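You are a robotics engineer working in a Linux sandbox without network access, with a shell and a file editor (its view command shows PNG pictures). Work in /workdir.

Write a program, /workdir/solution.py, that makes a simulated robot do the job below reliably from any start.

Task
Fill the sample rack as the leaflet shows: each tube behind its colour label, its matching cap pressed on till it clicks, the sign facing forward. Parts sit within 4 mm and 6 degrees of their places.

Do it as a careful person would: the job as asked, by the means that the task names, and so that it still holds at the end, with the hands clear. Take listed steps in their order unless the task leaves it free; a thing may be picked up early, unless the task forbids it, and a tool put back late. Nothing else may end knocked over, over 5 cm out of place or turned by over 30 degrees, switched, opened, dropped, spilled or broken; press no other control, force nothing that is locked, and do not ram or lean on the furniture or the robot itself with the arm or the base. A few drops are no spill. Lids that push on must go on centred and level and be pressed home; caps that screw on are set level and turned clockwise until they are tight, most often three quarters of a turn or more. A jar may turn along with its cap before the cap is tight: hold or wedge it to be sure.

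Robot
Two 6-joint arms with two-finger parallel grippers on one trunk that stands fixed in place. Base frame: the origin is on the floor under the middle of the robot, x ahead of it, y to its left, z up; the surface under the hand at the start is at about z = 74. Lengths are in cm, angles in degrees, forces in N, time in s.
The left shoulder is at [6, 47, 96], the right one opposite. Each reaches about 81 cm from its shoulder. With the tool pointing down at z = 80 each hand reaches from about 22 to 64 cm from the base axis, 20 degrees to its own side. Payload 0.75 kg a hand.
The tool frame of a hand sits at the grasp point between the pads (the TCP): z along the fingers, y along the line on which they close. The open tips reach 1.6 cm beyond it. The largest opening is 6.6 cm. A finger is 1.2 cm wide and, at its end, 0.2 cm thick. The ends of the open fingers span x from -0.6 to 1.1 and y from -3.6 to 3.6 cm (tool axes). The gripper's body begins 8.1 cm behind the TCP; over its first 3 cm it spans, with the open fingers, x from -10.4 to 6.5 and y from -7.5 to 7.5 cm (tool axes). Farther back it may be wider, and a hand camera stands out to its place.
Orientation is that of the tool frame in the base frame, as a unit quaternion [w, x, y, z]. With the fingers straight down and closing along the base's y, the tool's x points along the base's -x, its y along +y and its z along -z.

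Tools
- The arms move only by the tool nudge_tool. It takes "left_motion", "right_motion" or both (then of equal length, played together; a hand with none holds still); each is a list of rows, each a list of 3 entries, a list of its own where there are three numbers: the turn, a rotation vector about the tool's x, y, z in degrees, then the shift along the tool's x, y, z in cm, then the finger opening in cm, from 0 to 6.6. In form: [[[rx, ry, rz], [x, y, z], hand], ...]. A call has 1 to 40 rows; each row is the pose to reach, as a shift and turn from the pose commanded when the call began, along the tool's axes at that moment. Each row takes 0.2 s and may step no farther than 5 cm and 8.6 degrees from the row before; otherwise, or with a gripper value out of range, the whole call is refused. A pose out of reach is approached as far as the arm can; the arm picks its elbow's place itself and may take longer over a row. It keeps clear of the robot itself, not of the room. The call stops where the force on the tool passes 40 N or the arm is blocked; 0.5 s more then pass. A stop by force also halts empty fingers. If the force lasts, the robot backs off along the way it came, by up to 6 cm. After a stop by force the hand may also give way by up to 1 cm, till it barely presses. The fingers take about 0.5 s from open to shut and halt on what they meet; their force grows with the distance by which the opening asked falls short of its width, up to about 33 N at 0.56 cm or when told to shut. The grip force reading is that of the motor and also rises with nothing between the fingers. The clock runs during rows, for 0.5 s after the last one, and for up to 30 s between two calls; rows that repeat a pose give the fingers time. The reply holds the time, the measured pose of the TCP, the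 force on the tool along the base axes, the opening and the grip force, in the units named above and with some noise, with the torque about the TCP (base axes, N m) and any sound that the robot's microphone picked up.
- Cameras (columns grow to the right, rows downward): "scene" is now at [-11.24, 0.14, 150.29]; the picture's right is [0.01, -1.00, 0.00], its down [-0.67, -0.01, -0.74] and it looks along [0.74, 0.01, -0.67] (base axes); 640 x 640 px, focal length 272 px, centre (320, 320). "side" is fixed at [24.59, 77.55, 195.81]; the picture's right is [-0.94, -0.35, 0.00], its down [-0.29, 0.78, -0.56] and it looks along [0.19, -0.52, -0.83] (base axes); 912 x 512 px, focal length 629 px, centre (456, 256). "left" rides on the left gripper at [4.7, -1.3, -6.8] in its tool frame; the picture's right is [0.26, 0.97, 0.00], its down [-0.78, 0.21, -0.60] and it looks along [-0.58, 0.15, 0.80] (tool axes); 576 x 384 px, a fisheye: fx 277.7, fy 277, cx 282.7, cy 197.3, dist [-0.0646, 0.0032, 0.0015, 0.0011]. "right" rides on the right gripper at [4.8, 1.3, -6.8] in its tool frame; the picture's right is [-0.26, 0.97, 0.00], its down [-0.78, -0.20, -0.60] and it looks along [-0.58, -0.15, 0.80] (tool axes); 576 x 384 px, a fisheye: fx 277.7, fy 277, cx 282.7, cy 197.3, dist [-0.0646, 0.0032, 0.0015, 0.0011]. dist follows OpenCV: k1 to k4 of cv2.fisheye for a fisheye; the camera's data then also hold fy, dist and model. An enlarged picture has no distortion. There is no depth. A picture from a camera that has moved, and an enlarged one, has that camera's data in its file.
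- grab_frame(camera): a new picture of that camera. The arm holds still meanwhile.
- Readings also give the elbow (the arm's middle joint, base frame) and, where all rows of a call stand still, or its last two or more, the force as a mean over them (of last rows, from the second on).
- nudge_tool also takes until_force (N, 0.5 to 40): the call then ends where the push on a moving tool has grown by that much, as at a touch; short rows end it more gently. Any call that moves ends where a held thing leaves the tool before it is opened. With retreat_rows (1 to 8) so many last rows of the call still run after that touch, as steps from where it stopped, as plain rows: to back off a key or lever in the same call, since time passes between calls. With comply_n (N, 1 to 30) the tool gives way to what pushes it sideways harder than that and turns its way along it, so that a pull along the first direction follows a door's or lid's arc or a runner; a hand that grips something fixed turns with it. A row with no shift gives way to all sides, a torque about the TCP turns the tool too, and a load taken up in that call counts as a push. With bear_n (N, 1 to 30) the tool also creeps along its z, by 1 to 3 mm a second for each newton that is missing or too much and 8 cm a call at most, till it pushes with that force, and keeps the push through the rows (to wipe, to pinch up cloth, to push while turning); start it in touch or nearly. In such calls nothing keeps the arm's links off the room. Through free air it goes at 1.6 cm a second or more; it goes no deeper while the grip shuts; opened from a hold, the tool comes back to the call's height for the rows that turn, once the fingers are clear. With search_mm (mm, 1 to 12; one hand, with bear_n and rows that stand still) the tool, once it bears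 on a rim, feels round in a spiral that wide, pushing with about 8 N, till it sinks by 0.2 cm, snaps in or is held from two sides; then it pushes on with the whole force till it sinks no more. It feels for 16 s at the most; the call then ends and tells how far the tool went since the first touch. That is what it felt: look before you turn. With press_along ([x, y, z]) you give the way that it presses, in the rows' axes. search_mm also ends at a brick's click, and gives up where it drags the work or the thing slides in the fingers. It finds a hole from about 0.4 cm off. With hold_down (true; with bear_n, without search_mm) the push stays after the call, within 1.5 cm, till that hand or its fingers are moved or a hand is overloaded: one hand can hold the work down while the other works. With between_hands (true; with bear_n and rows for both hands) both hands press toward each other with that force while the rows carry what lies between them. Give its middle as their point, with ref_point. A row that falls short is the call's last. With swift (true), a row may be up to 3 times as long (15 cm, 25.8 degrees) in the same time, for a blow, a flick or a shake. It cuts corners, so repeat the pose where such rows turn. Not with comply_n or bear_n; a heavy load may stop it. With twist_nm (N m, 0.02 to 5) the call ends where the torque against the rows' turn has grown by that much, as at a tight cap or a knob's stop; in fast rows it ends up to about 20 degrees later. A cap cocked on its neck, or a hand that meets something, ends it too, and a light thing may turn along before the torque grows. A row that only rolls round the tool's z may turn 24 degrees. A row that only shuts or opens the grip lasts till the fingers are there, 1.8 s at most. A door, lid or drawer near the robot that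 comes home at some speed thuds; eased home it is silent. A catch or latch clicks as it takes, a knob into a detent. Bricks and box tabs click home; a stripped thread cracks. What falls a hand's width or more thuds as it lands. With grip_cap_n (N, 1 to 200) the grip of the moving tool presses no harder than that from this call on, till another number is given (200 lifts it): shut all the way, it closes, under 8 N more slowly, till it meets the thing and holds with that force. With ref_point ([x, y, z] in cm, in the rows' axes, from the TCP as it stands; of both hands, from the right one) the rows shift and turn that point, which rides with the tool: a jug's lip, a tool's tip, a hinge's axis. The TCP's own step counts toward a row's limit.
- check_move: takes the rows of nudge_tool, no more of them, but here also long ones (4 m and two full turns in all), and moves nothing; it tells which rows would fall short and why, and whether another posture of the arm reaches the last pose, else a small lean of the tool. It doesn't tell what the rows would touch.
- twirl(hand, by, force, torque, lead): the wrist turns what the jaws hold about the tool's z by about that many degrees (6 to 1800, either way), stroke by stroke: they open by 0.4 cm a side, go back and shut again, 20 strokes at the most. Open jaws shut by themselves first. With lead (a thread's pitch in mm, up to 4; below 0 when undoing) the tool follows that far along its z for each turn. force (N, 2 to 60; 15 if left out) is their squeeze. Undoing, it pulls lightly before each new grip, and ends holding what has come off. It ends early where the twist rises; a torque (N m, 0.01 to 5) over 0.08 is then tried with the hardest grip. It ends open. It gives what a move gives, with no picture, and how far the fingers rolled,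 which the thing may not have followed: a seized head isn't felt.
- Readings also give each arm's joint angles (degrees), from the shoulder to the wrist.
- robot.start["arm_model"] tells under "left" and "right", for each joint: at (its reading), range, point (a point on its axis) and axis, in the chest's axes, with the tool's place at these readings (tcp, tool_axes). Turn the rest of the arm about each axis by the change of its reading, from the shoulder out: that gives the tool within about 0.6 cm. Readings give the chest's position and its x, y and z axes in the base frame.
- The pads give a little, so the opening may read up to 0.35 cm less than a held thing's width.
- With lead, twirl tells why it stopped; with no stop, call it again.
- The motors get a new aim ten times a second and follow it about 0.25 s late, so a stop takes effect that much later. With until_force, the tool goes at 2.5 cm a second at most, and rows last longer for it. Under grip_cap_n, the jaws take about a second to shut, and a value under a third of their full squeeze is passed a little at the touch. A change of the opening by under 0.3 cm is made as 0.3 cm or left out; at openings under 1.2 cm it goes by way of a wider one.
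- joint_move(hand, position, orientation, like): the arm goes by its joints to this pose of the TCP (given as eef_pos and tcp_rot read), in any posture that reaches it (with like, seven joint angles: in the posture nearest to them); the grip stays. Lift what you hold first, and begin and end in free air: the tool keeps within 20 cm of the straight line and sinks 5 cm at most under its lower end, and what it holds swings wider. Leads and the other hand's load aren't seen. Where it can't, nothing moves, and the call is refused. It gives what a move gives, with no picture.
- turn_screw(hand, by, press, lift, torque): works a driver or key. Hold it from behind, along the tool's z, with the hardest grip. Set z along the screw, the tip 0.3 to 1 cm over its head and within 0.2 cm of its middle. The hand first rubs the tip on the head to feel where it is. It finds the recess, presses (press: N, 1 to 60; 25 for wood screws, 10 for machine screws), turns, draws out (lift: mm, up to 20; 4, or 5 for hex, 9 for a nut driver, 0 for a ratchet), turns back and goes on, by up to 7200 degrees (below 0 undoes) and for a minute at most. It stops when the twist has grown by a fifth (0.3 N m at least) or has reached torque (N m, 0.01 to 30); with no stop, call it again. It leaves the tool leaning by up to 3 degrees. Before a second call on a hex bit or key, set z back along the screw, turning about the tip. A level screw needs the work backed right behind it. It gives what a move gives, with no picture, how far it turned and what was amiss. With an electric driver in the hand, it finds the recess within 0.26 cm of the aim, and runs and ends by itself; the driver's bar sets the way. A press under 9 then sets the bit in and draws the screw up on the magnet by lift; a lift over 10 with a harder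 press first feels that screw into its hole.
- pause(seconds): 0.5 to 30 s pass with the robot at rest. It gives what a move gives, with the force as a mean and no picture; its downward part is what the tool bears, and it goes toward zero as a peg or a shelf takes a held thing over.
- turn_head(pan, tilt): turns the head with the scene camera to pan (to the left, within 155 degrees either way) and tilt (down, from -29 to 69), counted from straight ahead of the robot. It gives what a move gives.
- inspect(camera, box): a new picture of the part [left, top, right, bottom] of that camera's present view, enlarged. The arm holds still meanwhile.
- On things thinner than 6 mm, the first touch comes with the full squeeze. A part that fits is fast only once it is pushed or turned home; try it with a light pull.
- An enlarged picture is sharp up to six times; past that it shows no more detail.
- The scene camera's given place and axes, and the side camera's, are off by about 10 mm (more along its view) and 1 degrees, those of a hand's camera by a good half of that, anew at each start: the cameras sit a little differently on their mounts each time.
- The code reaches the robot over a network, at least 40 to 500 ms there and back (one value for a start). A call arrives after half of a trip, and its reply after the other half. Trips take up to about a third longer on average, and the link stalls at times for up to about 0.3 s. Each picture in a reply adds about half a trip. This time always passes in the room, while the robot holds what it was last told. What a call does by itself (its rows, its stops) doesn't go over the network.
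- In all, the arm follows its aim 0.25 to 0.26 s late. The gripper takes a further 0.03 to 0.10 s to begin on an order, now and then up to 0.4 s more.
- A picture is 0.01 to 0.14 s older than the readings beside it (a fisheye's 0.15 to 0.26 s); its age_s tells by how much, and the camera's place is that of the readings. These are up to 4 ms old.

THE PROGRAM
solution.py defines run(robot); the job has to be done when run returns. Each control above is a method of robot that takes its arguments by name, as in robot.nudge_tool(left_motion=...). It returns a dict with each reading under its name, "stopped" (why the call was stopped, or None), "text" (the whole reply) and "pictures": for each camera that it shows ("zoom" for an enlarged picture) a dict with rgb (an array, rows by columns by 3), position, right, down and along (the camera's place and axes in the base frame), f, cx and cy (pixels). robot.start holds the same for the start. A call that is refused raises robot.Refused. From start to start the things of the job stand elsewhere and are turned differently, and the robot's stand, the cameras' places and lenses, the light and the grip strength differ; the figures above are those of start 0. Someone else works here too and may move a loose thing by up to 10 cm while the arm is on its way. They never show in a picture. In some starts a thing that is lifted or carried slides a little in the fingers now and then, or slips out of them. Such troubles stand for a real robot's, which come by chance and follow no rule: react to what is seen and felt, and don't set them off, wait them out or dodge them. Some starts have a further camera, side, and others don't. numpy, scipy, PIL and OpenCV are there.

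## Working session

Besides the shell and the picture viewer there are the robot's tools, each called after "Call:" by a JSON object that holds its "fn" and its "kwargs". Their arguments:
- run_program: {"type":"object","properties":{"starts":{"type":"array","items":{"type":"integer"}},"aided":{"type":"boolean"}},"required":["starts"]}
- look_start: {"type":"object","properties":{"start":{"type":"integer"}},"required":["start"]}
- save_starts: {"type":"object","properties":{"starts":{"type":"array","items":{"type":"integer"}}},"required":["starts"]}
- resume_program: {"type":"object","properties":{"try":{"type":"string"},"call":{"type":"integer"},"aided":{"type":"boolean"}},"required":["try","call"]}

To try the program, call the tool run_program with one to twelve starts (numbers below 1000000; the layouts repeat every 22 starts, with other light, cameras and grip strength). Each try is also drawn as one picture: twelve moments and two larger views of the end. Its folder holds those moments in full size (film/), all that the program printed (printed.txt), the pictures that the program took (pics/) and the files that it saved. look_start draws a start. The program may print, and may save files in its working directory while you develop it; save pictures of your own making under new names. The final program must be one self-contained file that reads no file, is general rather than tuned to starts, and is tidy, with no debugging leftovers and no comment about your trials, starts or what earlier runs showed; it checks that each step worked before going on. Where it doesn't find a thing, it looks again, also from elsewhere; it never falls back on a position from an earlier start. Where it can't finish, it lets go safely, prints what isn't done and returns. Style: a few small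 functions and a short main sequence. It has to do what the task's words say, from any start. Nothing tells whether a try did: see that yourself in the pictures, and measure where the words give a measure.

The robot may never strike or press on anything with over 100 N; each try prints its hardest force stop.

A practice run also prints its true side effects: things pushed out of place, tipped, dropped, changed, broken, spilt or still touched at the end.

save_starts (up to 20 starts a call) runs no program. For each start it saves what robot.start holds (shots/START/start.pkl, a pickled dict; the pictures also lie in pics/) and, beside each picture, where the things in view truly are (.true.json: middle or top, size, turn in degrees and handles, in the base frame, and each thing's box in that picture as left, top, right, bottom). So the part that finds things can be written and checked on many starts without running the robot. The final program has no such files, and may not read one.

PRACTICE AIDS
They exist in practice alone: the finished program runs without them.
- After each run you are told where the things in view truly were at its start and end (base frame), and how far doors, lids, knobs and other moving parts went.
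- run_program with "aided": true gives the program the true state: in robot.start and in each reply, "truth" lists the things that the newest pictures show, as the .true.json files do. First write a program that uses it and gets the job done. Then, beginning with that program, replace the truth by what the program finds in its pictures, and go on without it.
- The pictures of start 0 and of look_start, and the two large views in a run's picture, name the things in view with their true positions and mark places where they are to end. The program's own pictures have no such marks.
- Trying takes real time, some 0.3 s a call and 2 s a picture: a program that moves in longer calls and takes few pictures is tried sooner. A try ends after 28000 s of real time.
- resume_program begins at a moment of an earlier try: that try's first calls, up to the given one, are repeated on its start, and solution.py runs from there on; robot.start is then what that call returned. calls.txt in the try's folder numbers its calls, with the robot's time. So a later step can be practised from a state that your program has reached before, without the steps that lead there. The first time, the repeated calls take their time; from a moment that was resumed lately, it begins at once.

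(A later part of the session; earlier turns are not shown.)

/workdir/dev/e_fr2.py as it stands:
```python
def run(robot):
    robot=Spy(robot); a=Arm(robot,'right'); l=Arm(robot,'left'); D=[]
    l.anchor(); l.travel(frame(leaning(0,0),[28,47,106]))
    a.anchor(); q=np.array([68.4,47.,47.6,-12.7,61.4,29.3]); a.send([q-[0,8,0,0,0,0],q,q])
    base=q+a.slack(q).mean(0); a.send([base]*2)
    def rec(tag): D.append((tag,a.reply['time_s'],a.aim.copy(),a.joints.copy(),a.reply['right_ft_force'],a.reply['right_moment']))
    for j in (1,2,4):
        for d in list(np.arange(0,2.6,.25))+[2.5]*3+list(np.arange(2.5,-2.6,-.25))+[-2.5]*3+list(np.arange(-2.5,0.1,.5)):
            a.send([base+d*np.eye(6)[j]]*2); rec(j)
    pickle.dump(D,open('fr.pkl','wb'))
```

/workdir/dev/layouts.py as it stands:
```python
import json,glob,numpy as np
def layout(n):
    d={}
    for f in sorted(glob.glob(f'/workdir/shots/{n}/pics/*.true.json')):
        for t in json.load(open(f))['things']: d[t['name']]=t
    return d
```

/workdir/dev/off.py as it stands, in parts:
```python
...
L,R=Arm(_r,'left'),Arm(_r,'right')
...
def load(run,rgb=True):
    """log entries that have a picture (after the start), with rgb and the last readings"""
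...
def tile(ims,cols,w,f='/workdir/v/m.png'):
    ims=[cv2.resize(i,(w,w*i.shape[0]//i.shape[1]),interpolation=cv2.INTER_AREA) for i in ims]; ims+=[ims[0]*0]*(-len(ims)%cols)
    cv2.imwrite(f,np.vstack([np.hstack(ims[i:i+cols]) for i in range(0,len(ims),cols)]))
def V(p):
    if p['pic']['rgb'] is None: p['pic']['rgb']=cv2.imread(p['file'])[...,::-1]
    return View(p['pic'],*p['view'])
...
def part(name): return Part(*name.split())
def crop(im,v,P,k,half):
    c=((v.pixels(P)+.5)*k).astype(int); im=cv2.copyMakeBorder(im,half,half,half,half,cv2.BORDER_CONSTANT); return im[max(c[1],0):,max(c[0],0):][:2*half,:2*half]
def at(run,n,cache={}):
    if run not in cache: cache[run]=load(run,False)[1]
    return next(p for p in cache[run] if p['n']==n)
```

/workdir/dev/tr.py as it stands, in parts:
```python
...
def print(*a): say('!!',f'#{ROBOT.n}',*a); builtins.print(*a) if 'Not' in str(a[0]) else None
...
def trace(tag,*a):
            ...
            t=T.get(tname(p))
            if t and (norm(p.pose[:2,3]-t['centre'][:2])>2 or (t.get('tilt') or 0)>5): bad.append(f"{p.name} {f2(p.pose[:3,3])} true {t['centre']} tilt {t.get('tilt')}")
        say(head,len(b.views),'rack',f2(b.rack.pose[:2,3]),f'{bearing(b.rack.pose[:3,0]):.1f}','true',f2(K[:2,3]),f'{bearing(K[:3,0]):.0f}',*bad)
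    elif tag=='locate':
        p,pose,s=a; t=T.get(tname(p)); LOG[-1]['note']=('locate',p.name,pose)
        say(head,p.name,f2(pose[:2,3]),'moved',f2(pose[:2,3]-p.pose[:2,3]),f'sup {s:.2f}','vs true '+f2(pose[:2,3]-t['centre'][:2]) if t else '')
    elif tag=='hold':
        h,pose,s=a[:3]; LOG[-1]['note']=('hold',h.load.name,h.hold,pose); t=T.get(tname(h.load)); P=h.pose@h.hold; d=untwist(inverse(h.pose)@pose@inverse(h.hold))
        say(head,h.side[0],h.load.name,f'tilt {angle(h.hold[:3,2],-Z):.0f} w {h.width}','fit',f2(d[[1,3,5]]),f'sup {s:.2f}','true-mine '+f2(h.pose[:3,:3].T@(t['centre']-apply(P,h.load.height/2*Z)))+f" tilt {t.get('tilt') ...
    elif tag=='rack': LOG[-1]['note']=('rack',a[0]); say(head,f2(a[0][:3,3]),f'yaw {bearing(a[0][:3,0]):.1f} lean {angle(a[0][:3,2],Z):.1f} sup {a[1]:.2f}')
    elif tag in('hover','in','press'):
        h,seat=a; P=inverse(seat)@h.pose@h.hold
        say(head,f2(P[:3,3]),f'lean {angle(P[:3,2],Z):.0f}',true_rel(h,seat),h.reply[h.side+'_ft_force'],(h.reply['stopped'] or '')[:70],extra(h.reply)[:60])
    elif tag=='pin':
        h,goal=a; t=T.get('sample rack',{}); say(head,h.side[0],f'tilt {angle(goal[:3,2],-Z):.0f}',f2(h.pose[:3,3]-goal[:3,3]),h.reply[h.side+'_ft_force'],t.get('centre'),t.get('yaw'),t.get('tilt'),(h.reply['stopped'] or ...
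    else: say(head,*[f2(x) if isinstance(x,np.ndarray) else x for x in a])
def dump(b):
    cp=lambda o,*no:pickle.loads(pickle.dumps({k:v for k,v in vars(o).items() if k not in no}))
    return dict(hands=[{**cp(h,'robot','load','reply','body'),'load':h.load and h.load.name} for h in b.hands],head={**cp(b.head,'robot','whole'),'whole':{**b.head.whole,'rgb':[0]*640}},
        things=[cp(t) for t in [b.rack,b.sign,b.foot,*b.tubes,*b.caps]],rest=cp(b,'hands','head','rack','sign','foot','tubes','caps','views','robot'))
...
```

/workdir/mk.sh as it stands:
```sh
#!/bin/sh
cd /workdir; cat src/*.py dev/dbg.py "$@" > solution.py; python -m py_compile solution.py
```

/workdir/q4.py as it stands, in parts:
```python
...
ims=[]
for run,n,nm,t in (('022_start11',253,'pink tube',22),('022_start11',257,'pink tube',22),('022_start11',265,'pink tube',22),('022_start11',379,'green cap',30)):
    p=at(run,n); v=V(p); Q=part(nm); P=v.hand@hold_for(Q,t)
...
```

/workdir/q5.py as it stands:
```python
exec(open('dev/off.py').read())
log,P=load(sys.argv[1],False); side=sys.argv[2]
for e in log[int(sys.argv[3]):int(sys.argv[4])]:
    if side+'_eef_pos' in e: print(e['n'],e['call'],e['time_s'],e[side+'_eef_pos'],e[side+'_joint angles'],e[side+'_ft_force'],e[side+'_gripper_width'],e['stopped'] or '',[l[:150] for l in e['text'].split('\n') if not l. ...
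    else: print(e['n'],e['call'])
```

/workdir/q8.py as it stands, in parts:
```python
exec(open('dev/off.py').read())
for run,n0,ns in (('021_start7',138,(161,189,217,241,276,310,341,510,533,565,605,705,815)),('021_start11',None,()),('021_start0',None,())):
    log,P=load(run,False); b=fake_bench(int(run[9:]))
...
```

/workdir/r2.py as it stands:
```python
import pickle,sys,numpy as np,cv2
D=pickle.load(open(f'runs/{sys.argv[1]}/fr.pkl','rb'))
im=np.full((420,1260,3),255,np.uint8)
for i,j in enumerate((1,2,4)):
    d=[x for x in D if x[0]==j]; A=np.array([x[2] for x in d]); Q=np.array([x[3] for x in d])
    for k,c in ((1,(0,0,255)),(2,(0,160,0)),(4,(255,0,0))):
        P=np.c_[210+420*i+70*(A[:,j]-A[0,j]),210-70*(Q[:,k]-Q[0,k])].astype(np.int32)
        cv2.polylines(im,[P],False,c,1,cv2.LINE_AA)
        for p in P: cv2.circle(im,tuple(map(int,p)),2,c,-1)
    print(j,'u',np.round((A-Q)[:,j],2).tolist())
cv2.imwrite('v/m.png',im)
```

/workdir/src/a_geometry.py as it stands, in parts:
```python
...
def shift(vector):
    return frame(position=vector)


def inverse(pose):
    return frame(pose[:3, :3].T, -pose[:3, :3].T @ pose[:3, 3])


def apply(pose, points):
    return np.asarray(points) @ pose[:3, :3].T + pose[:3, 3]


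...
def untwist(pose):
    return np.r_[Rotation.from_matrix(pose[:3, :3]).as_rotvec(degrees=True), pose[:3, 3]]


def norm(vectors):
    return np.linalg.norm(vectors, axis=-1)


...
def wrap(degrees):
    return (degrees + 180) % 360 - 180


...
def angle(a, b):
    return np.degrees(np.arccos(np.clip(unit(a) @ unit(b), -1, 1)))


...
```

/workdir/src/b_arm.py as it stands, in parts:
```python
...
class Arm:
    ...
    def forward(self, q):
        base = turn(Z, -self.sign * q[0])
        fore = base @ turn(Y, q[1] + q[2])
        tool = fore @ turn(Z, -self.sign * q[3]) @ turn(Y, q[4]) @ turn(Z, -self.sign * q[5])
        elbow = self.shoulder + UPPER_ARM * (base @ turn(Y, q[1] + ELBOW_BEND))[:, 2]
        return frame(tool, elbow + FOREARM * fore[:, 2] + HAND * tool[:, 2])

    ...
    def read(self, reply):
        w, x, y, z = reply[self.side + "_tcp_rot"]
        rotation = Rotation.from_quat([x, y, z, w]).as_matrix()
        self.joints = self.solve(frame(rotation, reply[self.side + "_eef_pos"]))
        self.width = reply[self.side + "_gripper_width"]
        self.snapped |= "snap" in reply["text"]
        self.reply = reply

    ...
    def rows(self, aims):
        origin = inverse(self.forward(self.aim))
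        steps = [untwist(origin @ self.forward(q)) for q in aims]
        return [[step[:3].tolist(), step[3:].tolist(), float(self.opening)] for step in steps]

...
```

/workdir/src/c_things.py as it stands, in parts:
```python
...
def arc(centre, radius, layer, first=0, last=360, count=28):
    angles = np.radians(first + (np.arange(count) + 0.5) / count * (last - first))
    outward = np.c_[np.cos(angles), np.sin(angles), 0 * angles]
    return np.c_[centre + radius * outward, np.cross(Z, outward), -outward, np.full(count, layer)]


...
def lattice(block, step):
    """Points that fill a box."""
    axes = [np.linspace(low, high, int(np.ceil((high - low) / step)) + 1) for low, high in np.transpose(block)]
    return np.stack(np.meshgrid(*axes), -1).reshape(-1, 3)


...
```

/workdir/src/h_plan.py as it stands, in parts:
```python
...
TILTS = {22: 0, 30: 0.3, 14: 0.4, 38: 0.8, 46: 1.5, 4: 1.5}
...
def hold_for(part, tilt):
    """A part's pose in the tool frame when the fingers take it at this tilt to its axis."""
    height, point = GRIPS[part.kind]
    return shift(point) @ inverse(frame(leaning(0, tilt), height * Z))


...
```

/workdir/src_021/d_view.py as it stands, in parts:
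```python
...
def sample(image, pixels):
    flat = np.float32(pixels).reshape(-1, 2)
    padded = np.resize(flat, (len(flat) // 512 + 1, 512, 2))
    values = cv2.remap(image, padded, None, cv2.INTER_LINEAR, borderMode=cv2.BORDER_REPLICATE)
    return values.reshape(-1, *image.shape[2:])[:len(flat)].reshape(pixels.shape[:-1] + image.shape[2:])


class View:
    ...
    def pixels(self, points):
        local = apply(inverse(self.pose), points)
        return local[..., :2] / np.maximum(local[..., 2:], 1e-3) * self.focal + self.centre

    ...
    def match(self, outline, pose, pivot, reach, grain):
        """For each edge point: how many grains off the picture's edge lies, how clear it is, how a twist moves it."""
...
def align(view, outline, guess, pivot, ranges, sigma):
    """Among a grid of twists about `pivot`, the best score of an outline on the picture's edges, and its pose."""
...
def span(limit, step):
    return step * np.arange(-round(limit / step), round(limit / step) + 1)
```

View /workdir/v/m.png

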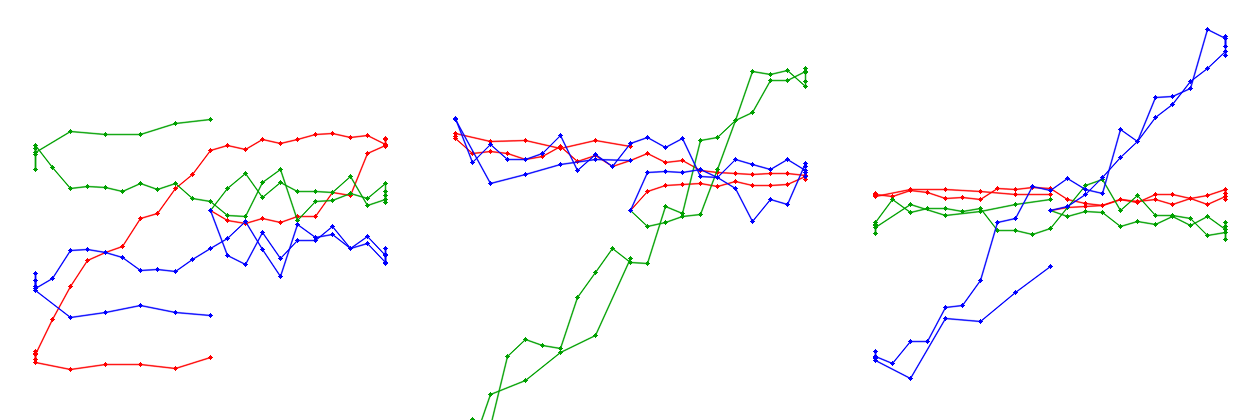

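```bash
cd /workdir; cat > r3.py <<'E'
exec(open('dev/off.py').read())
log=pickle.load(open('runs/024_start16/log.pkl','rb'))
E=[]
for e in log[1:]:
    if 'right_eef_pos' in e:
        R.read(e); j=np.delete(e['right_joint angles'],2); E.append(R.joints-j)
        if 238<e['n']<262: print(e['n'],j,R.joints-j,e['right_eef_pos'],e['right_joint angles'][2])
print(np.mean(E,0),np.std(E,0))
E
python r3.py
```

```text
239 [62.2 46.1 53.6  7.2 57.4  8.9] [-0.05 -0.27  0.38  0.09 -0.27 -0.08] [33.6, 9.79, 89.25] 0.0
240 [62.1 46.4 54.8  7.7 55.5  8.4] [-0.03 -0.07  0.07 -0.01 -0.03  0.11] [33.66, 9.88, 88.36] 0.0
241 [62.3 46.4 55.2  7.1 55.2  8.3] [-0.06 -0.16  0.24  0.02 -0.22 -0.08] [33.61, 9.81, 88.13] 0.0
242 [62.3 46.4 55.5  8.  54.8  8.4] [-0.01 -0.16  0.37 -0.02 -0.29  0.09] [33.35, 9.92, 87.95] 0.0
243 [62.  46.5 55.1  7.3 55.2  8.6] [ 0.05 -0.19  0.21 -0.09 -0.15  0.18] [33.79, 9.75, 88.13] 0.0
244 [62.2 46.5 55.3  7.6 55.2  8.6] [-0.01 -0.1   0.07  0.1  -0.05  0.02] [33.49, 9.83, 88.0] 0.0
245 [62.2 46.5 55.3  7.5 55.   8.3] [ 0.   -0.08  0.11  0.04 -0.02 -0.04] [33.54, 9.84, 87.97] 0.0
246 [62.2 46.5 55.3  7.4 55.4  8.3] [ 0.07 -0.1   0.15 -0.1  -0.05  0.2 ] [33.46, 9.73, 87.91] 0.0
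247 [62.2 47.3 57.   7.9 52.3  7.7] [ 0.06 -0.18  0.21 -0.04 -0.14  0.09] [33.48, 9.88, 86.42] 0.0
248 [63.6 48.1 55.8  6.8 52.6 10.1] [-0.06 -0.18  0.26  0.14 -0.22 -0.05] [32.55, 10.64, 86.22] 0.0
249 [68.  51.5 48.4 -8.2 59.9 18.2] [-0.06 -0.17  0.25  0.02 -0.17 -0.  ] [32.19, 11.09, 86.3] 0.0
250 [66.9 51.2 50.  -7.3 59.1 16.7] [-0.03 -0.07  0.17 -0.05 -0.07 -0.01] [32.88, 10.34, 85.61] 0.0
251 [66.9 51.2 50.1 -7.3 59.  16.7] [-0.03 -0.11  0.11 -0.08  0.03  0.11] [32.88, 10.33, 85.63] 0.0
252 [66.9 49.8 47.9 -6.7 62.5 15.9] [-0.02 -0.01  0.07 -0.02  0.05  0.01] [32.75, 10.36, 88.06] 0.0
253 [62.1 45.  55.8  7.3 56.3  8.8] [ 0.09 -0.16  0.28 -0.08 -0.22  0.12] [33.41, 9.42, 89.1] 0.0
254 [62.1 45.  57.2  8.  54.2  7.8] [ 0.01 -0.07  0.15 -0.04 -0.1   0.06] [33.39, 9.54, 88.48] 0.0
255 [62.2 45.  57.2  7.6 54.1  8. ] [-0.04 -0.18  0.43 -0.01 -0.23 -0.07] [33.42, 9.48, 88.43] 0.0
256 [62.3 45.1 57.3  7.5 53.9  8.1] [-0.02 -0.14  0.16 -0.07 -0.13  0.12] [33.38, 9.59, 88.39] 0.0
257 [62.4 45.4 56.9  7.6 54.3  8.9] [-0.03 -0.07 -0.03 -0.    0.14 -0.02] [33.23, 9.66, 88.29] 0.0
258 [62.1 45.4 56.7  7.9 54.6  7.9] [ 0.02 -0.2   0.25  0.   -0.22  0.02] [33.41, 9.58, 88.4] 0.0
259 [62.2 45.4 57.5  7.5 53.9  8.5] [-0.   -0.1   0.14  0.07 -0.05 -0.02] [33.36, 9.44, 87.9] 0.0
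260 [62.3 45.4 57.6  7.2 54.2  8.4] [-0.04 -0.17  0.29  0.05 -0.32  0.06] [33.32, 9.33, 87.8] 0.0
261 [62.3 46.4 58.2  8.  52.   7.8] [-0.03 -0.22  0.32  0.05 -0.17  0.03] [33.28, 9.62, 86.66] 0.0
[ 0.01 -0.13  0.2  -0.03 -0.11  0.08] [0.03 0.12 0.23 0.07 0.14 0.08]
```

```bash
cd /workdir; cat > r4.py <<'E'
exec(open('dev/off.py').read())
for run in ('022_start16','022_start5'):
  log=pickle.load(open(f'runs/{run}/log.pkl','rb'))
  for A in (L,R):
    s=A.side; D=[]
    for e in log[1:]:
        if s+'_eef_pos' in e and (not D or norm(D[-1][1]-e[s+'_eef_pos'])>1):
            w,x,y,z=e[s+'_tcp_rot']; D.append((np.array(e[s+'_joint angles']),np.array(e[s+'_eef_pos']),Rotation.from_quat([x,y,z,w]).as_matrix()))
    print(run,s,len(D),'q3rd',np.ptp([d[0][2] for d in D]))
    def res(p):
        global UPPER_ARM,FOREARM,HAND,ELBOW_BEND
        UPPER_ARM,FOREARM,HAND,ELBOW_BEND=p[:4]; A.shoulder=p[4:7]
        return np.array([np.r_[(P:=A.forward(np.delete(q,2)+p[7:]))[:3,3]-pos,Rotation.from_matrix(Rm.T@P[:3,:3]).as_rotvec(degrees=True)*.5] for q,pos,Rm in D])
    p0=np.r_[30.594,30,19.97,11.31,6,47*A.sign,96,np.zeros(6)]
    print(' before',res(p0).mean(0).round(3),res(p0).std(0).round(3))
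    p=least_squares(lambda p:np.r_[res(p).ravel(),(p-p0)*.1],p0).x
    with np.printoptions(precision=3): print(' fit',p-p0,res(p).std(0))
E
python r4.py; python - <<'E'
import pickle
s=pickle.load(open('/workdir/shots/0/start.pkl','rb')); print(s['pictures']['left']['position'],s['pictures']['left']['right']); print(s['arm_model']['left'])
E
```

```text
022_start16 left 204 q3rd 0.0
 before [ 0.02 -0.02 -0.01 -0.    0.02  0.02] [0.03 0.03 0.04 0.03 0.03 0.03]
 fit [-0.004 -0.01  -0.008 -0.059  0.01  -0.001 -0.03   0.007 -0.036  0.023 -0.012 -0.021  0.053] [0.026 0.026 0.031 0.031 0.032 0.029]
022_start16 right 219 q3rd 0.0
 before [ 0.02  0.02 -0.02  0.    0.02 -0.02] [0.03 0.03 0.04 0.03 0.03 0.03]
 fit [-0.022  0.003  0.031 -0.053 -0.01  -0.001  0.028  0.    -0.036  0.017 -0.012 -0.014  0.05 ] [0.026 0.025 0.035 0.031 0.032 0.031]
022_start5 left 127 q3rd 0.0
 before [ 0.03 -0.01 -0.   -0.    0.02  0.02] [0.03 0.03 0.03 0.03 0.03 0.03]
 fit [-0.017 -0.007  0.019 -0.041 -0.014 -0.003  0.004 -0.014 -0.036  0.005  0.004  0.003  0.025] [0.027 0.023 0.027 0.027 0.029 0.027]
022_start5 right 56 q3rd 0.0
 before [ 0.03  0.01 -0.01 -0.    0.02 -0.02] [0.03 0.03 0.03 0.03 0.03 0.03]
 fit [-0.017  0.008  0.01  -0.042 -0.018 -0.007 -0.     0.    -0.034  0.008  0.001 -0.007  0.039] [0.026 0.025 0.028 0.025 0.03  0.032]
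[ 28.13  11.64 109.43] [-0.255   0.9669  0.009 ]
{'at': [51.66, 15.14, 0.0, 76.22, 0.04, 89.18, 51.49], 'range': [[-175.0, 175.0], [-104.0, 70.0], [0.0, 0.0], [2.0, 178.0], [-175.0, 175.0], [-105.0, 126.0], [-175.0, 175.0]], 'point': [[6.0, 47.0, -4.8], [6.0, 47.0, 0.0], [6.0, 47.0, 0.0], [14.43, 36.35, 27.4], [26.83, 20.67, 26.93], [33.03, 12.82, 26.69], [32.97, 12.9, 16.22]], 'axis': [[0.0, 0.0, -1.0], [0.7843, 0.6204, 0.0], [0.0, 0.0, 0.0], [0.7843, 0.6204, 0.0], [-0.6202, 0.7841, 0.0237], [0.7843, 0.6204, -0.0007], [0.0064, -0.0069, 1.0]], 'slides': [False, False, False, False, False, False, False], 'tcp': [32.91, 12.96, 6.72], 'tool_axes': [[-1.0, 0.0021, 0.0056], [0.0021, 1.0, 0.0069], [-0.0056, 0.0069, -1.0]]}
```

```bash
cd /workdir; cat > r3.py <<'E'
exec(open('dev/off.py').read())
logs=[pickle.load(open(f'runs/{r}/log.pkl','rb')) for r in ('024_start16','022_start5')]
for eb,ua in ((11.31,30.594),(11.25,30.594),(11.22,30.594),(11.22,30.58),(11.2,30.58)):
  ELBOW_BEND,UPPER_ARM=eb,ua; out=[]
  for log,A in zip(logs,(R,L)):
    E=[]
    for e in log[1:]:
        if 'right_eef_pos' in e:
            A.read(e); j=np.delete(e[A.side+'_joint angles'],2); E.append(A.joints-j)
    out+=[np.mean(E,0)]
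  print(eb,ua,*out)
E
python r3.py
python - <<'E'
s=open('/workdir/dev/e_fr2.py').read()
s=s.replace("a.joints.copy()","np.delete(a.reply['right_joint angles'],2)")
open('/workdir/dev/e_fr2.py','w').write(s)
E
./mk.sh dev/e_fr2.py
```

```text
11.31 30.594 [ 0.01 -0.13  0.2  -0.03 -0.11  0.08] [-0.   -0.09  0.12  0.01 -0.07  0.04]
11.25 30.594 [ 0.01 -0.07  0.14 -0.03 -0.11  0.08] [-0.   -0.03  0.06  0.01 -0.07  0.04]
11.22 30.594 [ 0.01 -0.04  0.11 -0.03 -0.11  0.08] [-0.   -0.    0.03  0.01 -0.07  0.04]
11.22 30.58 [ 0.01  0.    0.01 -0.03 -0.06  0.06] [-0.   -0.01  0.01  0.01 -0.04  0.04]
11.2 30.58 [ 0.01  0.02 -0.01 -0.03 -0.06  0.06] [-0.    0.01 -0.01  0.01 -0.04  0.04]
```

Call:
{"fn": "run_program", "kwargs": {"starts": [16]}}

```text
start 16: the program ran to its end; ended at 174 s after 137 calls; force stops 0; side effects: none; picture: runs/026_start16/film.png
truly, at the start (base frame, cm): sample rack middle [55.0, -5.9, 79.9], turned 5.0 degrees; black button tube middle [51.1, 41.9, 78.8], turned 155.0 degrees; red button tube middle [59.2, -23.5, 78.8], turned -122.0 degrees; blue button tube middle [37.6, 19.1, 78.8], turned 133.0 degrees; yellow button tube middle [62.1, -29.4, 78.8], turned -95.0 degrees; green button tube middle [55.8, 30.7, 78.8], turned -114.0 degrees; pink button tube middle [63.9, -37.9, 78.8], turned -80.0 degrees; orange button tube middle [44.4, 13.7, 78.8], turned -92.0 degrees; purple button tube middle [64.6, -22.2, 78.8], turned -104.0 degrees; header sign middle [75.6, 18.1, 79.2], turned -103.0 degrees; black tube cap middle [51.8, -26.4, 75.0], turned 95.0 degrees; red tube cap middle [55.2, 20.0, 75.0], turned 28.0 degrees; blue tube cap middle [32.6, -28.8, 75.0], turned 152.0 degrees; yellow tube cap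 middle [56.1, 8.8, 75.0], turned -127.0 degrees; green tube cap middle [33.0, -12.2, 75.0], turned 56.0 degrees; pink tube cap middle [36.7, 24.3, 75.0], turned -88.0 degrees
truly, at the end (base frame, cm): sample rack middle [55.0, -5.9, 79.9], turned 5.0 degrees; black button tube middle [51.1, 41.9, 78.8], turned 155.0 degrees; red button tube middle [59.2, -23.5, 78.8], turned -122.0 degrees; blue button tube middle [37.6, 19.1, 78.8], turned 133.0 degrees; yellow button tube middle [62.1, -29.4, 78.8], turned -95.0 degrees; green button tube middle [55.8, 30.7, 78.8], turned -114.0 degrees; pink button tube middle [63.9, -37.9, 78.8], turned -80.0 degrees; orange button tube middle [44.4, 13.7, 78.8], turned -92.0 degrees; purple button tube middle [64.6, -22.2, 78.8], turned -104.0 degrees; header sign middle [75.6, 18.1, 79.2], turned -103.0 degrees; black tube cap middle [51.8, -26.4, 75.0], turned 95.0 degrees; red tube cap middle [55.2, 20.0, 75.0], turned 28.0 degrees; blue tube cap middle [32.6, -28.8, 75.0], turned 152.0 degrees; yellow tube cap middle [56.1, 8.8, 75.0], turned -127.0 degrees; green tube cap middle [33.0, -12.2, 75.0], turned 56.0 degrees; pink tube cap middle [36.7, 24.3, 75.0], turned -88.0 degrees
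```

```bash
cd /workdir; python r2.py 026_start16
```

```text
1 u [-2.1, -1.75, -1.5, -1.25, -1.0, -0.85, -0.7, -0.65, -0.5, -1.15, -0.9, -0.9, -0.9, -0.9, -0.9, -1.25, -1.5, -1.75, -2.0, -2.25, -2.5, -2.65, -2.9, -3.15, -3.3, -3.15, -3.2, -3.25, -3.2, -3.05, -3.2, -3.25, -3.5, -2.85, -3.0, -3.0, -3.0, -2.9, -2.9, -2.4, -1.8, -1.3, -0.8, -0.3]
2 u [-0.8, -0.85, -0.5, -0.35, -0.1, -0.55, -0.3, -0.35, -0.6, -0.55, -0.3, -0.3, -0.3, -0.3, -0.3, -0.95, -1.0, -0.45, -0.4, -0.25, -0.5, -0.15, -0.5, -0.05, -0.2, -0.25, -0.2, -0.05, -0.1, -0.45, -0.6, -0.15, 0.1, 0.15, -0.1, -0.1, -0.1, -0.2, -0.2, -0.2, -0.3, -0.5, -0.5, -0.3]
4 u [0.3, 0.25, 0.3, 0.25, 0.2, 0.05, 0.3, 0.15, 0.0, 0.35, 0.2, 0.2, 0.2, 0.2, 0.2, -0.05, 0.1, -0.25, -0.3, -0.15, -0.4, -0.55, -0.3, -0.15, -0.5, -0.05, -0.3, 0.05, 0.1, -0.15, -0.2, 0.15, -0.1, -0.15, -0.2, -0.2, -0.2, -0.3, -0.3, 0.2, 0.4, 0.4, -0.1, -0.3]
```

View /workdir/v/m.png

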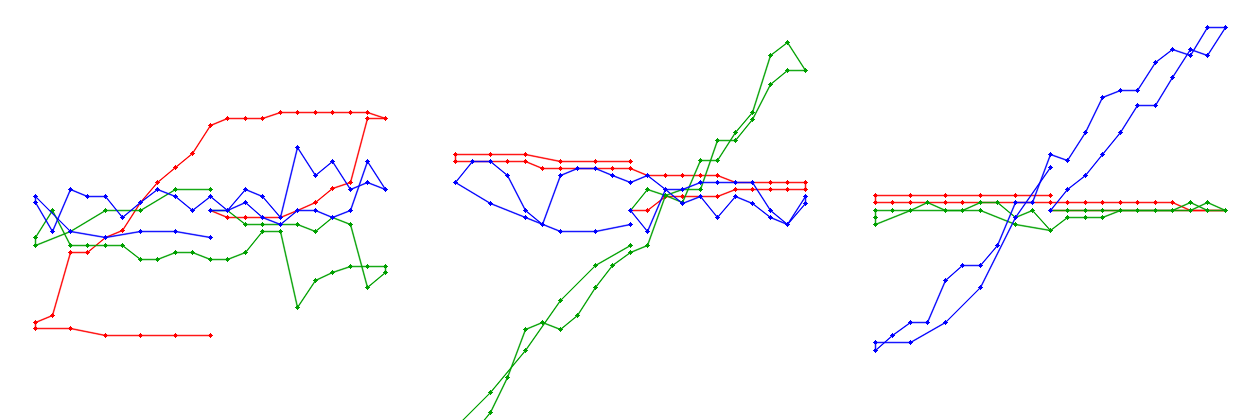

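```bash
cd /workdir; python q5.py 024_start16 right 178 209 | cut -c1-125
```

```text
178 nudge_tool 1362.0 [32.96, 10.38, 86.36] [66.9, 50.4, 0.0, 50.4, -7.6, 58.9, 16.8] [7.9, 19.6, 0.6] 2.99  []
179 nudge_tool 1363.3 [32.98, 10.39, 86.35] [66.8, 50.4, 0.0, 50.5, -7.5, 58.8, 16.7] [3.4, 9.4, -0.9] 2.99  []
180 nudge_tool 1365.5 [32.88, 10.44, 88.72] [66.9, 49.3, 0.0, 47.8, -6.9, 62.5, 15.8] [-0.8, -0.3, -5.5] 2.99  []
181 nudge_tool 1367.3 [32.08, 10.98, 89.76] [71.6, 54.2, 0.0, 37.4, -19.8, 72.7, 19.7] [-7.2, -22.2, -2.7] 2.99  []
182 nudge_tool 1369.1 [32.36, 10.8, 88.29] [71.3, 54.6, 0.0, 39.5, -19.9, 70.6, 20.7] [1.9, 5.4, 3.5] 2.99  []
183 nudge_tool 1370.5 [32.17, 10.9, 88.23] [71.6, 54.7, 0.0, 39.5, -20.3, 70.4, 20.9] [-6.1, -18.8, -1.2] 2.99  []
184 nudge_tool 1371.9 [32.07, 11.14, 88.18] [71.6, 55.3, 0.0, 38.2, -19.7, 71.0, 20.2] [-5.8, -18.2, -0.9] 2.99  []
185 nudge_tool 1373.3 [32.12, 10.9, 87.77] [71.6, 55.3, 0.0, 38.9, -20.1, 70.9, 20.6] [-5.8, -20.1, -2.0] 2.99  []
186 nudge_tool 1374.3 [32.11, 10.89, 87.78] [71.6, 55.3, 0.0, 38.9, -20.1, 71.0, 20.7] [-5.4, -18.2, -2.9] 2.99  []
187 nudge_tool 1376.7 [32.1, 11.15, 86.89] [71.7, 55.9, 0.0, 39.6, -20.3, 69.3, 21.4] [1.3, 4.2, 4.6] 2.99  []
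188 nudge_tool 1379.0 [33.07, 10.21, 86.1] [70.5, 54.7, 0.0, 43.4, -20.4, 66.8, 20.8] [7.4, 24.5, -1.3] 2.99  []
189 nudge_tool 1381.3 [33.49, 9.83, 85.94] [66.2, 50.1, 0.0, 51.6, -7.3, 58.3, 16.2] [8.5, 20.6, -1.8] 2.99  []
190 nudge_tool 1383.1 [32.93, 10.49, 86.54] [67.0, 50.3, 0.0, 50.2, -7.9, 59.0, 17.1] [-8.2, -19.3, -1.2] 2.99  []
191 nudge_tool 1384.3 [32.94, 10.49, 86.78] [67.0, 50.4, 0.0, 49.7, -7.9, 59.5, 17.1] [-3.8, -9.8, -3.2] 2.99  []
192 nudge_tool 1386.6 [32.95, 10.46, 89.09] [67.0, 49.4, 0.0, 47.0, -7.7, 63.3, 16.2] [0.3, -0.3, -6.4] 2.99  []
193 nudge_tool 1388.3 [31.86, 10.78, 89.73] [71.8, 53.3, 0.0, 39.2, -20.0, 72.0, 20.5] [-6.8, -21.8, -1.8] 2.99  []
194 nudge_tool 1390.2 [31.97, 10.73, 88.41] [71.6, 53.3, 0.0, 41.8, -20.3, 69.3, 21.4] [1.6, 4.3, 3.3] 2.99  []
195 nudge_tool 1391.6 [32.01, 10.72, 88.4] [71.5, 53.4, 0.0, 41.5, -19.9, 69.5, 21.1] [-3.7, -9.7, 1.2] 2.99  []
196 nudge_tool 1393.1 [31.87, 10.78, 88.32] [71.8, 53.4, 0.0, 41.8, -20.4, 69.3, 21.6] [-0.4, -2.2, 2.3] 2.99  []
197 nudge_tool 1394.7 [31.94, 10.71, 88.21] [71.6, 53.5, 0.0, 41.7, -20.0, 69.4, 21.3] [-6.7, -20.5, -1.2] 2.99  []
198 nudge_tool 1396.1 [31.94, 10.72, 88.23] [71.6, 53.5, 0.0, 41.6, -20.0, 69.5, 21.2] [-1.8, -5.1, 1.8] 2.99  []
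199 nudge_tool 1397.5 [32.07, 10.74, 88.19] [71.5, 53.8, 0.0, 41.2, -20.0, 69.6, 21.0] [-7.4, -21.8, -2.0] 2.99  []
200 nudge_tool 1398.5 [32.11, 10.76, 88.35] [71.5, 53.9, 0.0, 40.8, -20.2, 69.9, 21.0] [-2.0, -8.9, -1.2] 2.99  []
201 nudge_tool 1400.9 [31.98, 10.82, 86.8] [71.8, 54.6, 0.0, 42.4, -20.8, 67.9, 22.3] [2.1, 4.2, 3.3] 2.99  []
202 nudge_tool 1403.2 [32.88, 10.02, 86.11] [70.6, 53.7, 0.0, 45.4, -20.7, 65.9, 21.1] [7.9, 25.2, -2.0] 2.99  []
203 nudge_tool 1405.4 [33.17, 9.7, 85.97] [66.4, 49.3, 0.0, 53.2, -7.6, 57.4, 16.2] [5.1, 15.2, -3.8] 2.99  []
204 nudge_tool 1407.2 [32.77, 10.14, 86.47] [67.0, 49.3, 0.0, 52.3, -7.9, 57.8, 17.0] [-7.3, -18.0, -1.3] 2.99  []
205 nudge_tool 1408.3 [32.81, 10.22, 86.42] [67.0, 49.3, 0.0, 52.4, -8.0, 57.4, 17.0] [7.9, 19.3, 1.3] 2.99  []
206 nudge_tool 1410.6 [32.81, 10.09, 88.77] [67.0, 48.0, 0.0, 50.4, -7.9, 61.0, 16.2] [0.4, -1.3, -6.8] 2.99  []
207 nudge_tool 1412.3 [32.34, 11.26, 89.58] [71.5, 56.1, 0.0, 34.2, -19.8, 74.1, 19.4] [-7.3, -23.0, -2.2] 2.99  []
208 nudge_tool 1414.2 [32.25, 11.27, 87.96] [71.5, 56.5, 0.0, 36.3, -19.7, 72.0, 19.7] [1.8, 6.9, 2.8] 2.99  []
```

```bash
cd /workdir; cat > r5.py <<'E'
exec(open('dev/off.py').read())
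import re
S=[]
for run in ('021_start7','021_start11','021_start0','022_start11','022_start16','022_start5','022_start0'):
    lines=open(f'runs/{run}/out.txt').read().split('\n'); first={}
    for l in lines:
        m=re.match(r'#(\d+) hold (\w) (\w+ tube) tilt (\d+)',l)
        if m:
            n,_,nm,t=m.groups(); t=min(TILTS,key=lambda k:abs(k-int(t)))
            if nm not in first or int(n)-first[nm][0]>30 : first[nm]=(int(n),t)
            S.append((run,int(n),nm,first[nm][1],l))
pickle.dump(S,open('v/holds.pkl','wb')); print(len(S))
ims=[]
for run,n,nm,t,l in S:
    if run in('022_start11','022_start16','021_start7') and nm.split()[0] in ('pink','yellow','red','black','purple'):
        if len([1 for i in ims if i[0]==(run,nm)])>=1: continue
        p=at(run,n); v=V(p); Q=part(nm); P=v.hand@hold_for(Q,t)
        im=np.uint8(np.clip(v.rgb[...,::-1]*190,0,255)); im=crop(im,v,apply(P,Q.height*.75*Z),1,150)[:,75:225].copy()
        cv2.putText(im,f'{run[9:]} {t}',(2,12),0,.45,(0,0,255)); ims.append(((run,nm),im))
tile([i[1] for i in ims],6,220)
E
python r5.py
```

```text
96
```

View /workdir/v/m.png

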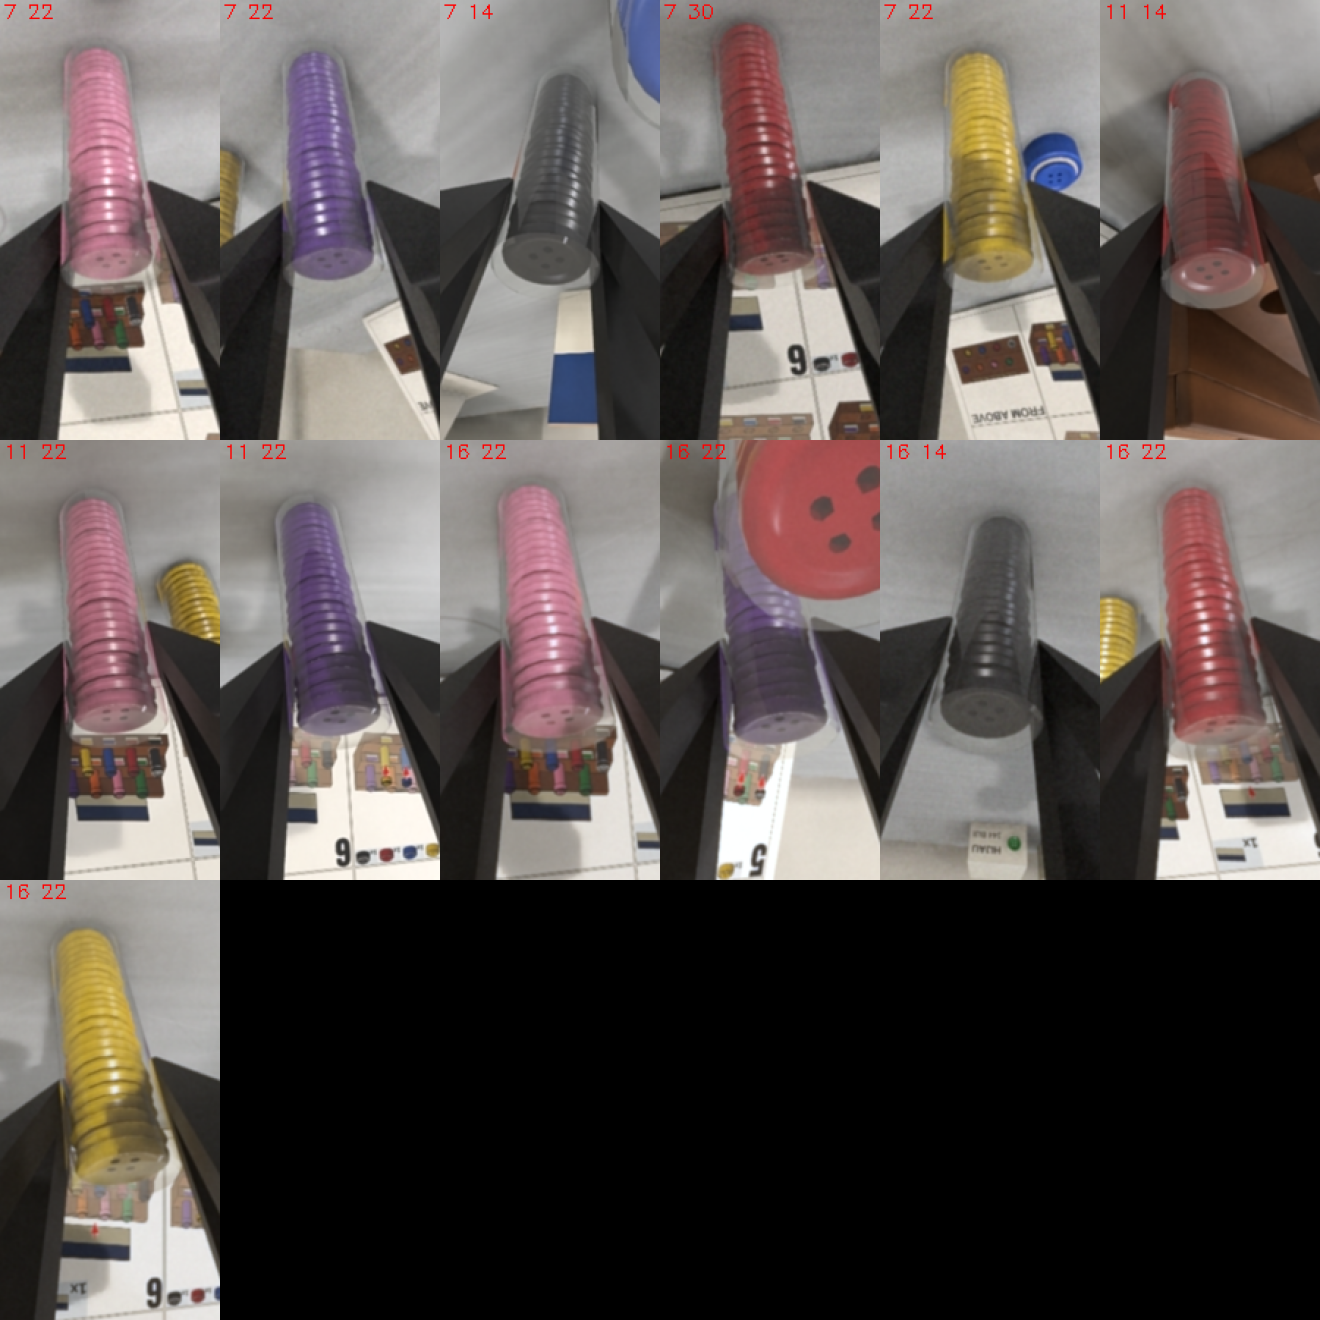

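```bash
cd /workdir; cat > r6.py <<'E'
exec(open('dev/off.py').read())
S=pickle.load(open('v/holds.pkl','rb')); out={}
for run,n,nm,t,l in S:
    p=at(run,n); v=V(p); p['pic']['rgb']=None; Q=part(nm); P=v.hand@hold_for(Q,t)
    hsv=cv2.cvtColor(v.rgb,cv2.COLOR_RGB2HSV)
    top=v.pixels(apply(P,np.vstack([arc(9*Z,r,0)[:,:3] for r in (.5,.75)]))); body=v.pixels(apply(P,lattice([(-.3,-.3,3),(.3,.3,7)],.3)))
    f=lambda px:np.median(np.c_[wrap(sample(hsv[...,0],px)) if 0 else wrap(hsv[px[:,1].astype(int),px[:,0].astype(int),0]),sample(hsv[...,1],px),sample(hsv[...,2],px),sample(v.layers[Q.layer],px)],0)
    out.setdefault(nm,[]).append(np.r_[f(top),f(body)])
for nm,r in out.items():
    r=np.array(r); print(nm,len(r),'min',r.min(0),'\n     max',r.max(0))
E
python r6.py
```

```text
green tube 16 min [ 27.72   0.     0.46   0.   107.71   0.24   0.38   0.8 ] 
     max [107.73   0.21   0.98   0.71 132.81   0.32   0.63   1.  ]
pink tube 11 min [-11.27   0.08   0.75   0.   -18.3    0.33   0.75   0.98] 
     max [ 11.96   0.27   0.92   0.64 -11.53   0.37   1.08   1.  ]
orange tube 30 min [15.85  0.03  0.59  0.   16.44  0.55  0.56  0.91] 
     max [51.53  0.5   0.85  0.83 19.05  0.67  1.13  1.  ]
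purple tube 8 min [-80.33   0.04   0.58   0.   -93.9    0.17   0.48   0.34] 
     max [-50.75   0.15   0.94   0.44 -76.64   0.36   0.75   1.  ]
black tube 4 min [ 33.71   0.06   0.4    0.53 -95.76   0.02   0.38   0.62] 
     max [43.32  0.08  0.46  0.63 25.55  0.05  0.41  0.68]
red tube 8 min [ 2.82  0.01  0.65  0.   -0.71  0.42  0.49  0.84] 
     max [65.75  0.34  1.19  0.68  2.28  0.53  0.89  1.  ]
blue tube 15 min [-140.75    0.01    0.43    0.   -133.48    0.25    0.4     0.59] 
     max [  45.56    0.36    0.87    0.58 -128.44    0.47    0.75    1.  ]
yellow tube 4 min [41.92  0.25  0.81  0.34 44.91  0.59  0.85  0.98] 
     max [43.89  0.4   0.9   0.65 46.3   0.65  1.05  1.  ]
```

```bash
cd /workdir; cat > r7.py <<'E'
exec(open('dev/off.py').read())
S=pickle.load(open('v/holds.pkl','rb')); rows=[]
for run,n,nm,t,l in S:
    p=at(run,n); v=V(p); p['pic']['rgb']=None; Q=part(nm); P=v.hand@hold_for(Q,t); pinch=shift(7.5*Z)
    s0,P0=align(v,Q.outline,P,pinch,[0,span(1,1),0,0,0,span(.1,.1)],3)
    s1,P1=align(v,Q.outline,P,pinch,[0,span(8,1),0,0,0,span(1.2,.1)-.9],3)
    d=untwist(inverse(P@pinch)@P1@pinch)
    T=p['truth'].get(nm.replace('tube','button tube')); e=P[:3,:3].T@(T['centre']-apply(P,4.75*Z))
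    rows.append((s1-s0,s0,e[2]))
    if s1-s0>0.8 or e[2]<-.5: print(run[4:],n,nm[:-5],t,f'{s0:.1f} {s1-s0:.1f}',d[[1,5]],'true',e,T.get('tilt'),f'{angle(P[:3,2],Z):.0f}')
print(np.percentile(np.array(rows)[:,1],[0,10,50,100]))
E
python r7.py
```

```text
start7 149 green 22 15.7 2.7 [ 0.  -0.3] true [-0.25  0.23 -0.48] 0 0
start7 153 green 22 17.7 2.5 [-1.  -0.3] true [-0.08  0.23 -0.26] 0 0
start7 176 pink 22 14.6 3.7 [ 2.  -0.5] true [-0.09  0.32 -0.6 ] 1 0
start7 181 pink 22 15.8 3.9 [-1.  -0.5] true [-0.4   0.18 -0.6 ] 1 0
start7 205 orange 22 12.8 7.2 [ 1.  -0.7] true [-0.2   0.39 -0.81] 1 1
start7 209 orange 22 10.0 9.0 [ 3.  -0.7] true [-0.38  0.22 -0.58] 1 1
start7 230 purple 22 15.5 4.3 [-1.  -0.5] true [-0.2   0.14 -0.5 ] 0 0
start7 234 purple 22 15.1 3.8 [-1.  -0.5] true [-0.2   0.1  -0.52] 0 0
start7 382 black 14 7.4 4.2 [ 1.  -0.5] true [-0.26  0.02 -0.63] 0 1
start7 405 red 30 14.2 3.3 [-3.  -1.3] true [ 0.05  0.3  -0.71] 0 0
start7 410 red 30 14.3 4.1 [ 1.  -0.7] true [-0.24  0.2  -0.7 ] 0 1
start7 429 blue 22 15.3 3.4 [ 2.  -0.4] true [-0.25  0.24 -0.51] 0 0
start7 434 blue 22 9.9 6.1 [ 0.  -1.4] true [-0.03  0.15 -1.19] 0 0
start7 442 blue 22 8.6 6.1 [ 2.  -1.3] true [-0.14  0.29 -1.09] 2 1
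start7 453 blue 22 9.3 6.4 [ 1.  -1.3] true [-0.16  0.3  -1.04] 2 0
start7 466 blue 22 12.1 8.8 [ 1.  -1.5] true [-0.11  0.27 -1.6 ] 1 0
start7 494 blue 22 12.4 7.5 [-5.  -0.6] true [-0.11  0.38 -0.61] 1 7
start7 498 blue 14 7.4 3.6 [ 3.  -0.8] true [-0.42  0.23 -0.33] 1 1
start7 521 yellow 22 15.2 2.5 [ 1.  -0.4] true [-0.02  0.2  -0.47] 0 0
start7 525 yellow 22 16.9 3.0 [-1.  -0.4] true [-0.18  0.07 -0.55] 0 0
start11 61 red 14 13.9 3.4 [ 1.  -0.4] true [ 0.12  0.49 -0.46] 0 0
start11 65 red 14 12.4 6.6 [-2.  -1.6] true [-0.03  0.26 -1.62] 1 0
start11 238 green 22 14.5 3.7 [-1.  -0.6] true [-1.1   0.12 -0.41] 1 0
start11 242 green 22 12.7 6.0 [-2.  -1.4] true [-0.67  0.13 -1.42] 1 0
start11 249 green 22 11.6 7.6 [ 4.  -1.4] true [-1.    0.22 -1.39] 5 0
start11 256 green 22 11.1 7.3 [ 4.  -1.3] true [-1.06  0.21 -1.37] 4 0
start11 267 green 22 11.0 7.1 [ 3.  -1.3] true [-1.2   0.55 -1.23] 3 0
start11 293 green 14 16.5 1.1 [-2.  -0.3] true [-0.91  0.19 -0.24] 1 0
start11 297 green 14 15.6 0.9 [-3.  -0.3] true [-0.5   0.1  -0.37] 0 0
start11 318 pink 22 14.3 3.8 [-2. -1.] true [-0.15  0.43 -0.43] 0 0
start11 322 pink 22 14.4 3.4 [-3.  -0.4] true [-0.48  0.39 -0.3 ] 0 1
start11 340 orange 22 15.3 3.8 [ 0.  -0.5] true [-0.89 -0.16 -0.44] 1 0
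start11 344 orange 22 14.1 4.0 [-1.  -0.5] true [-0.39 -0.31 -0.6 ] 1 1
start11 364 purple 22 14.3 3.3 [-2.  -0.4] true [-0.21  0.46 -0.4 ] 1 0
start11 368 purple 22 15.5 3.5 [-2.  -0.4] true [-0.36  0.39 -0.37] 1 0
start0 63 orange 14 15.5 3.9 [ 1.  -0.4] true [ 0.36  0.39 -0.38] 1 0
start0 67 orange 14 16.0 5.5 [ 0.  -0.5] true [ 0.44  0.37 -0.44] 0 1
start0 86 blue 14 12.0 3.8 [ 1.  -0.4] true [ 0.54  0.5  -0.43] 0 0
start0 90 blue 14 13.8 2.7 [ 0.  -0.4] true [ 0.71 -0.26 -0.6 ] 0 0
start0 324 green 4 7.7 1.4 [ 8.  -0.3] true [-0.8   0.41  0.23] 30 4
start11 253 pink 22 15.4 4.1 [-2.  -0.7] true [-0.29  0.35  0.03] 1 0
start11 257 pink 22 16.3 1.1 [-8.  -2.1] true [-0.68  0.41  0.1 ] 3 3
start11 307 orange 14 17.3 2.5 [-1.  -0.4] true [-0.88  0.08 -0.39] 0 1
start11 326 orange 14 16.0 4.2 [ 8. -0.] true [-1.43  0.54  0.23] 0 8
start11 330 orange 14 12.4 4.3 [8. 0.] true [-1.02  0.12  0.06] 1 8
start11 351 purple 22 15.1 1.5 [-5.  -0.8] true [-0.27  0.35  0.11] 1 0
start16 257 green 22 16.0 1.5 [-3.  -0.5] true [ 0.05 -0.2   0.19] 0 0
start16 261 green 22 15.3 1.4 [-4.  -0.6] true [-0.11 -0.17  0.12] 2 2
start16 534 red 22 17.1 1.5 [-2.  -0.3] true [-0.04 -0.32 -0.01] 2 0
start16 538 red 22 16.9 0.8 [-2.  -0.4] true [-0.   -0.17  0.1 ] 2 1
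start16 561 blue 14 10.9 1.0 [-4.  -1.7] true [-0.34 -0.11  0.1 ] 1 0
start5 261 pink 22 17.2 1.3 [-4.  -0.7] true [0.52 0.98 0.01] 0 0
start5 358 orange 14 16.9 1.4 [-2.   0.3] true [-0.53 -0.21  0.15] 1 0
start5 363 orange 14 17.9 1.4 [0.  0.3] true [-0.5  -0.34  0.03] 1 1
[ 0.71 10.68 15.62 19.99]
```

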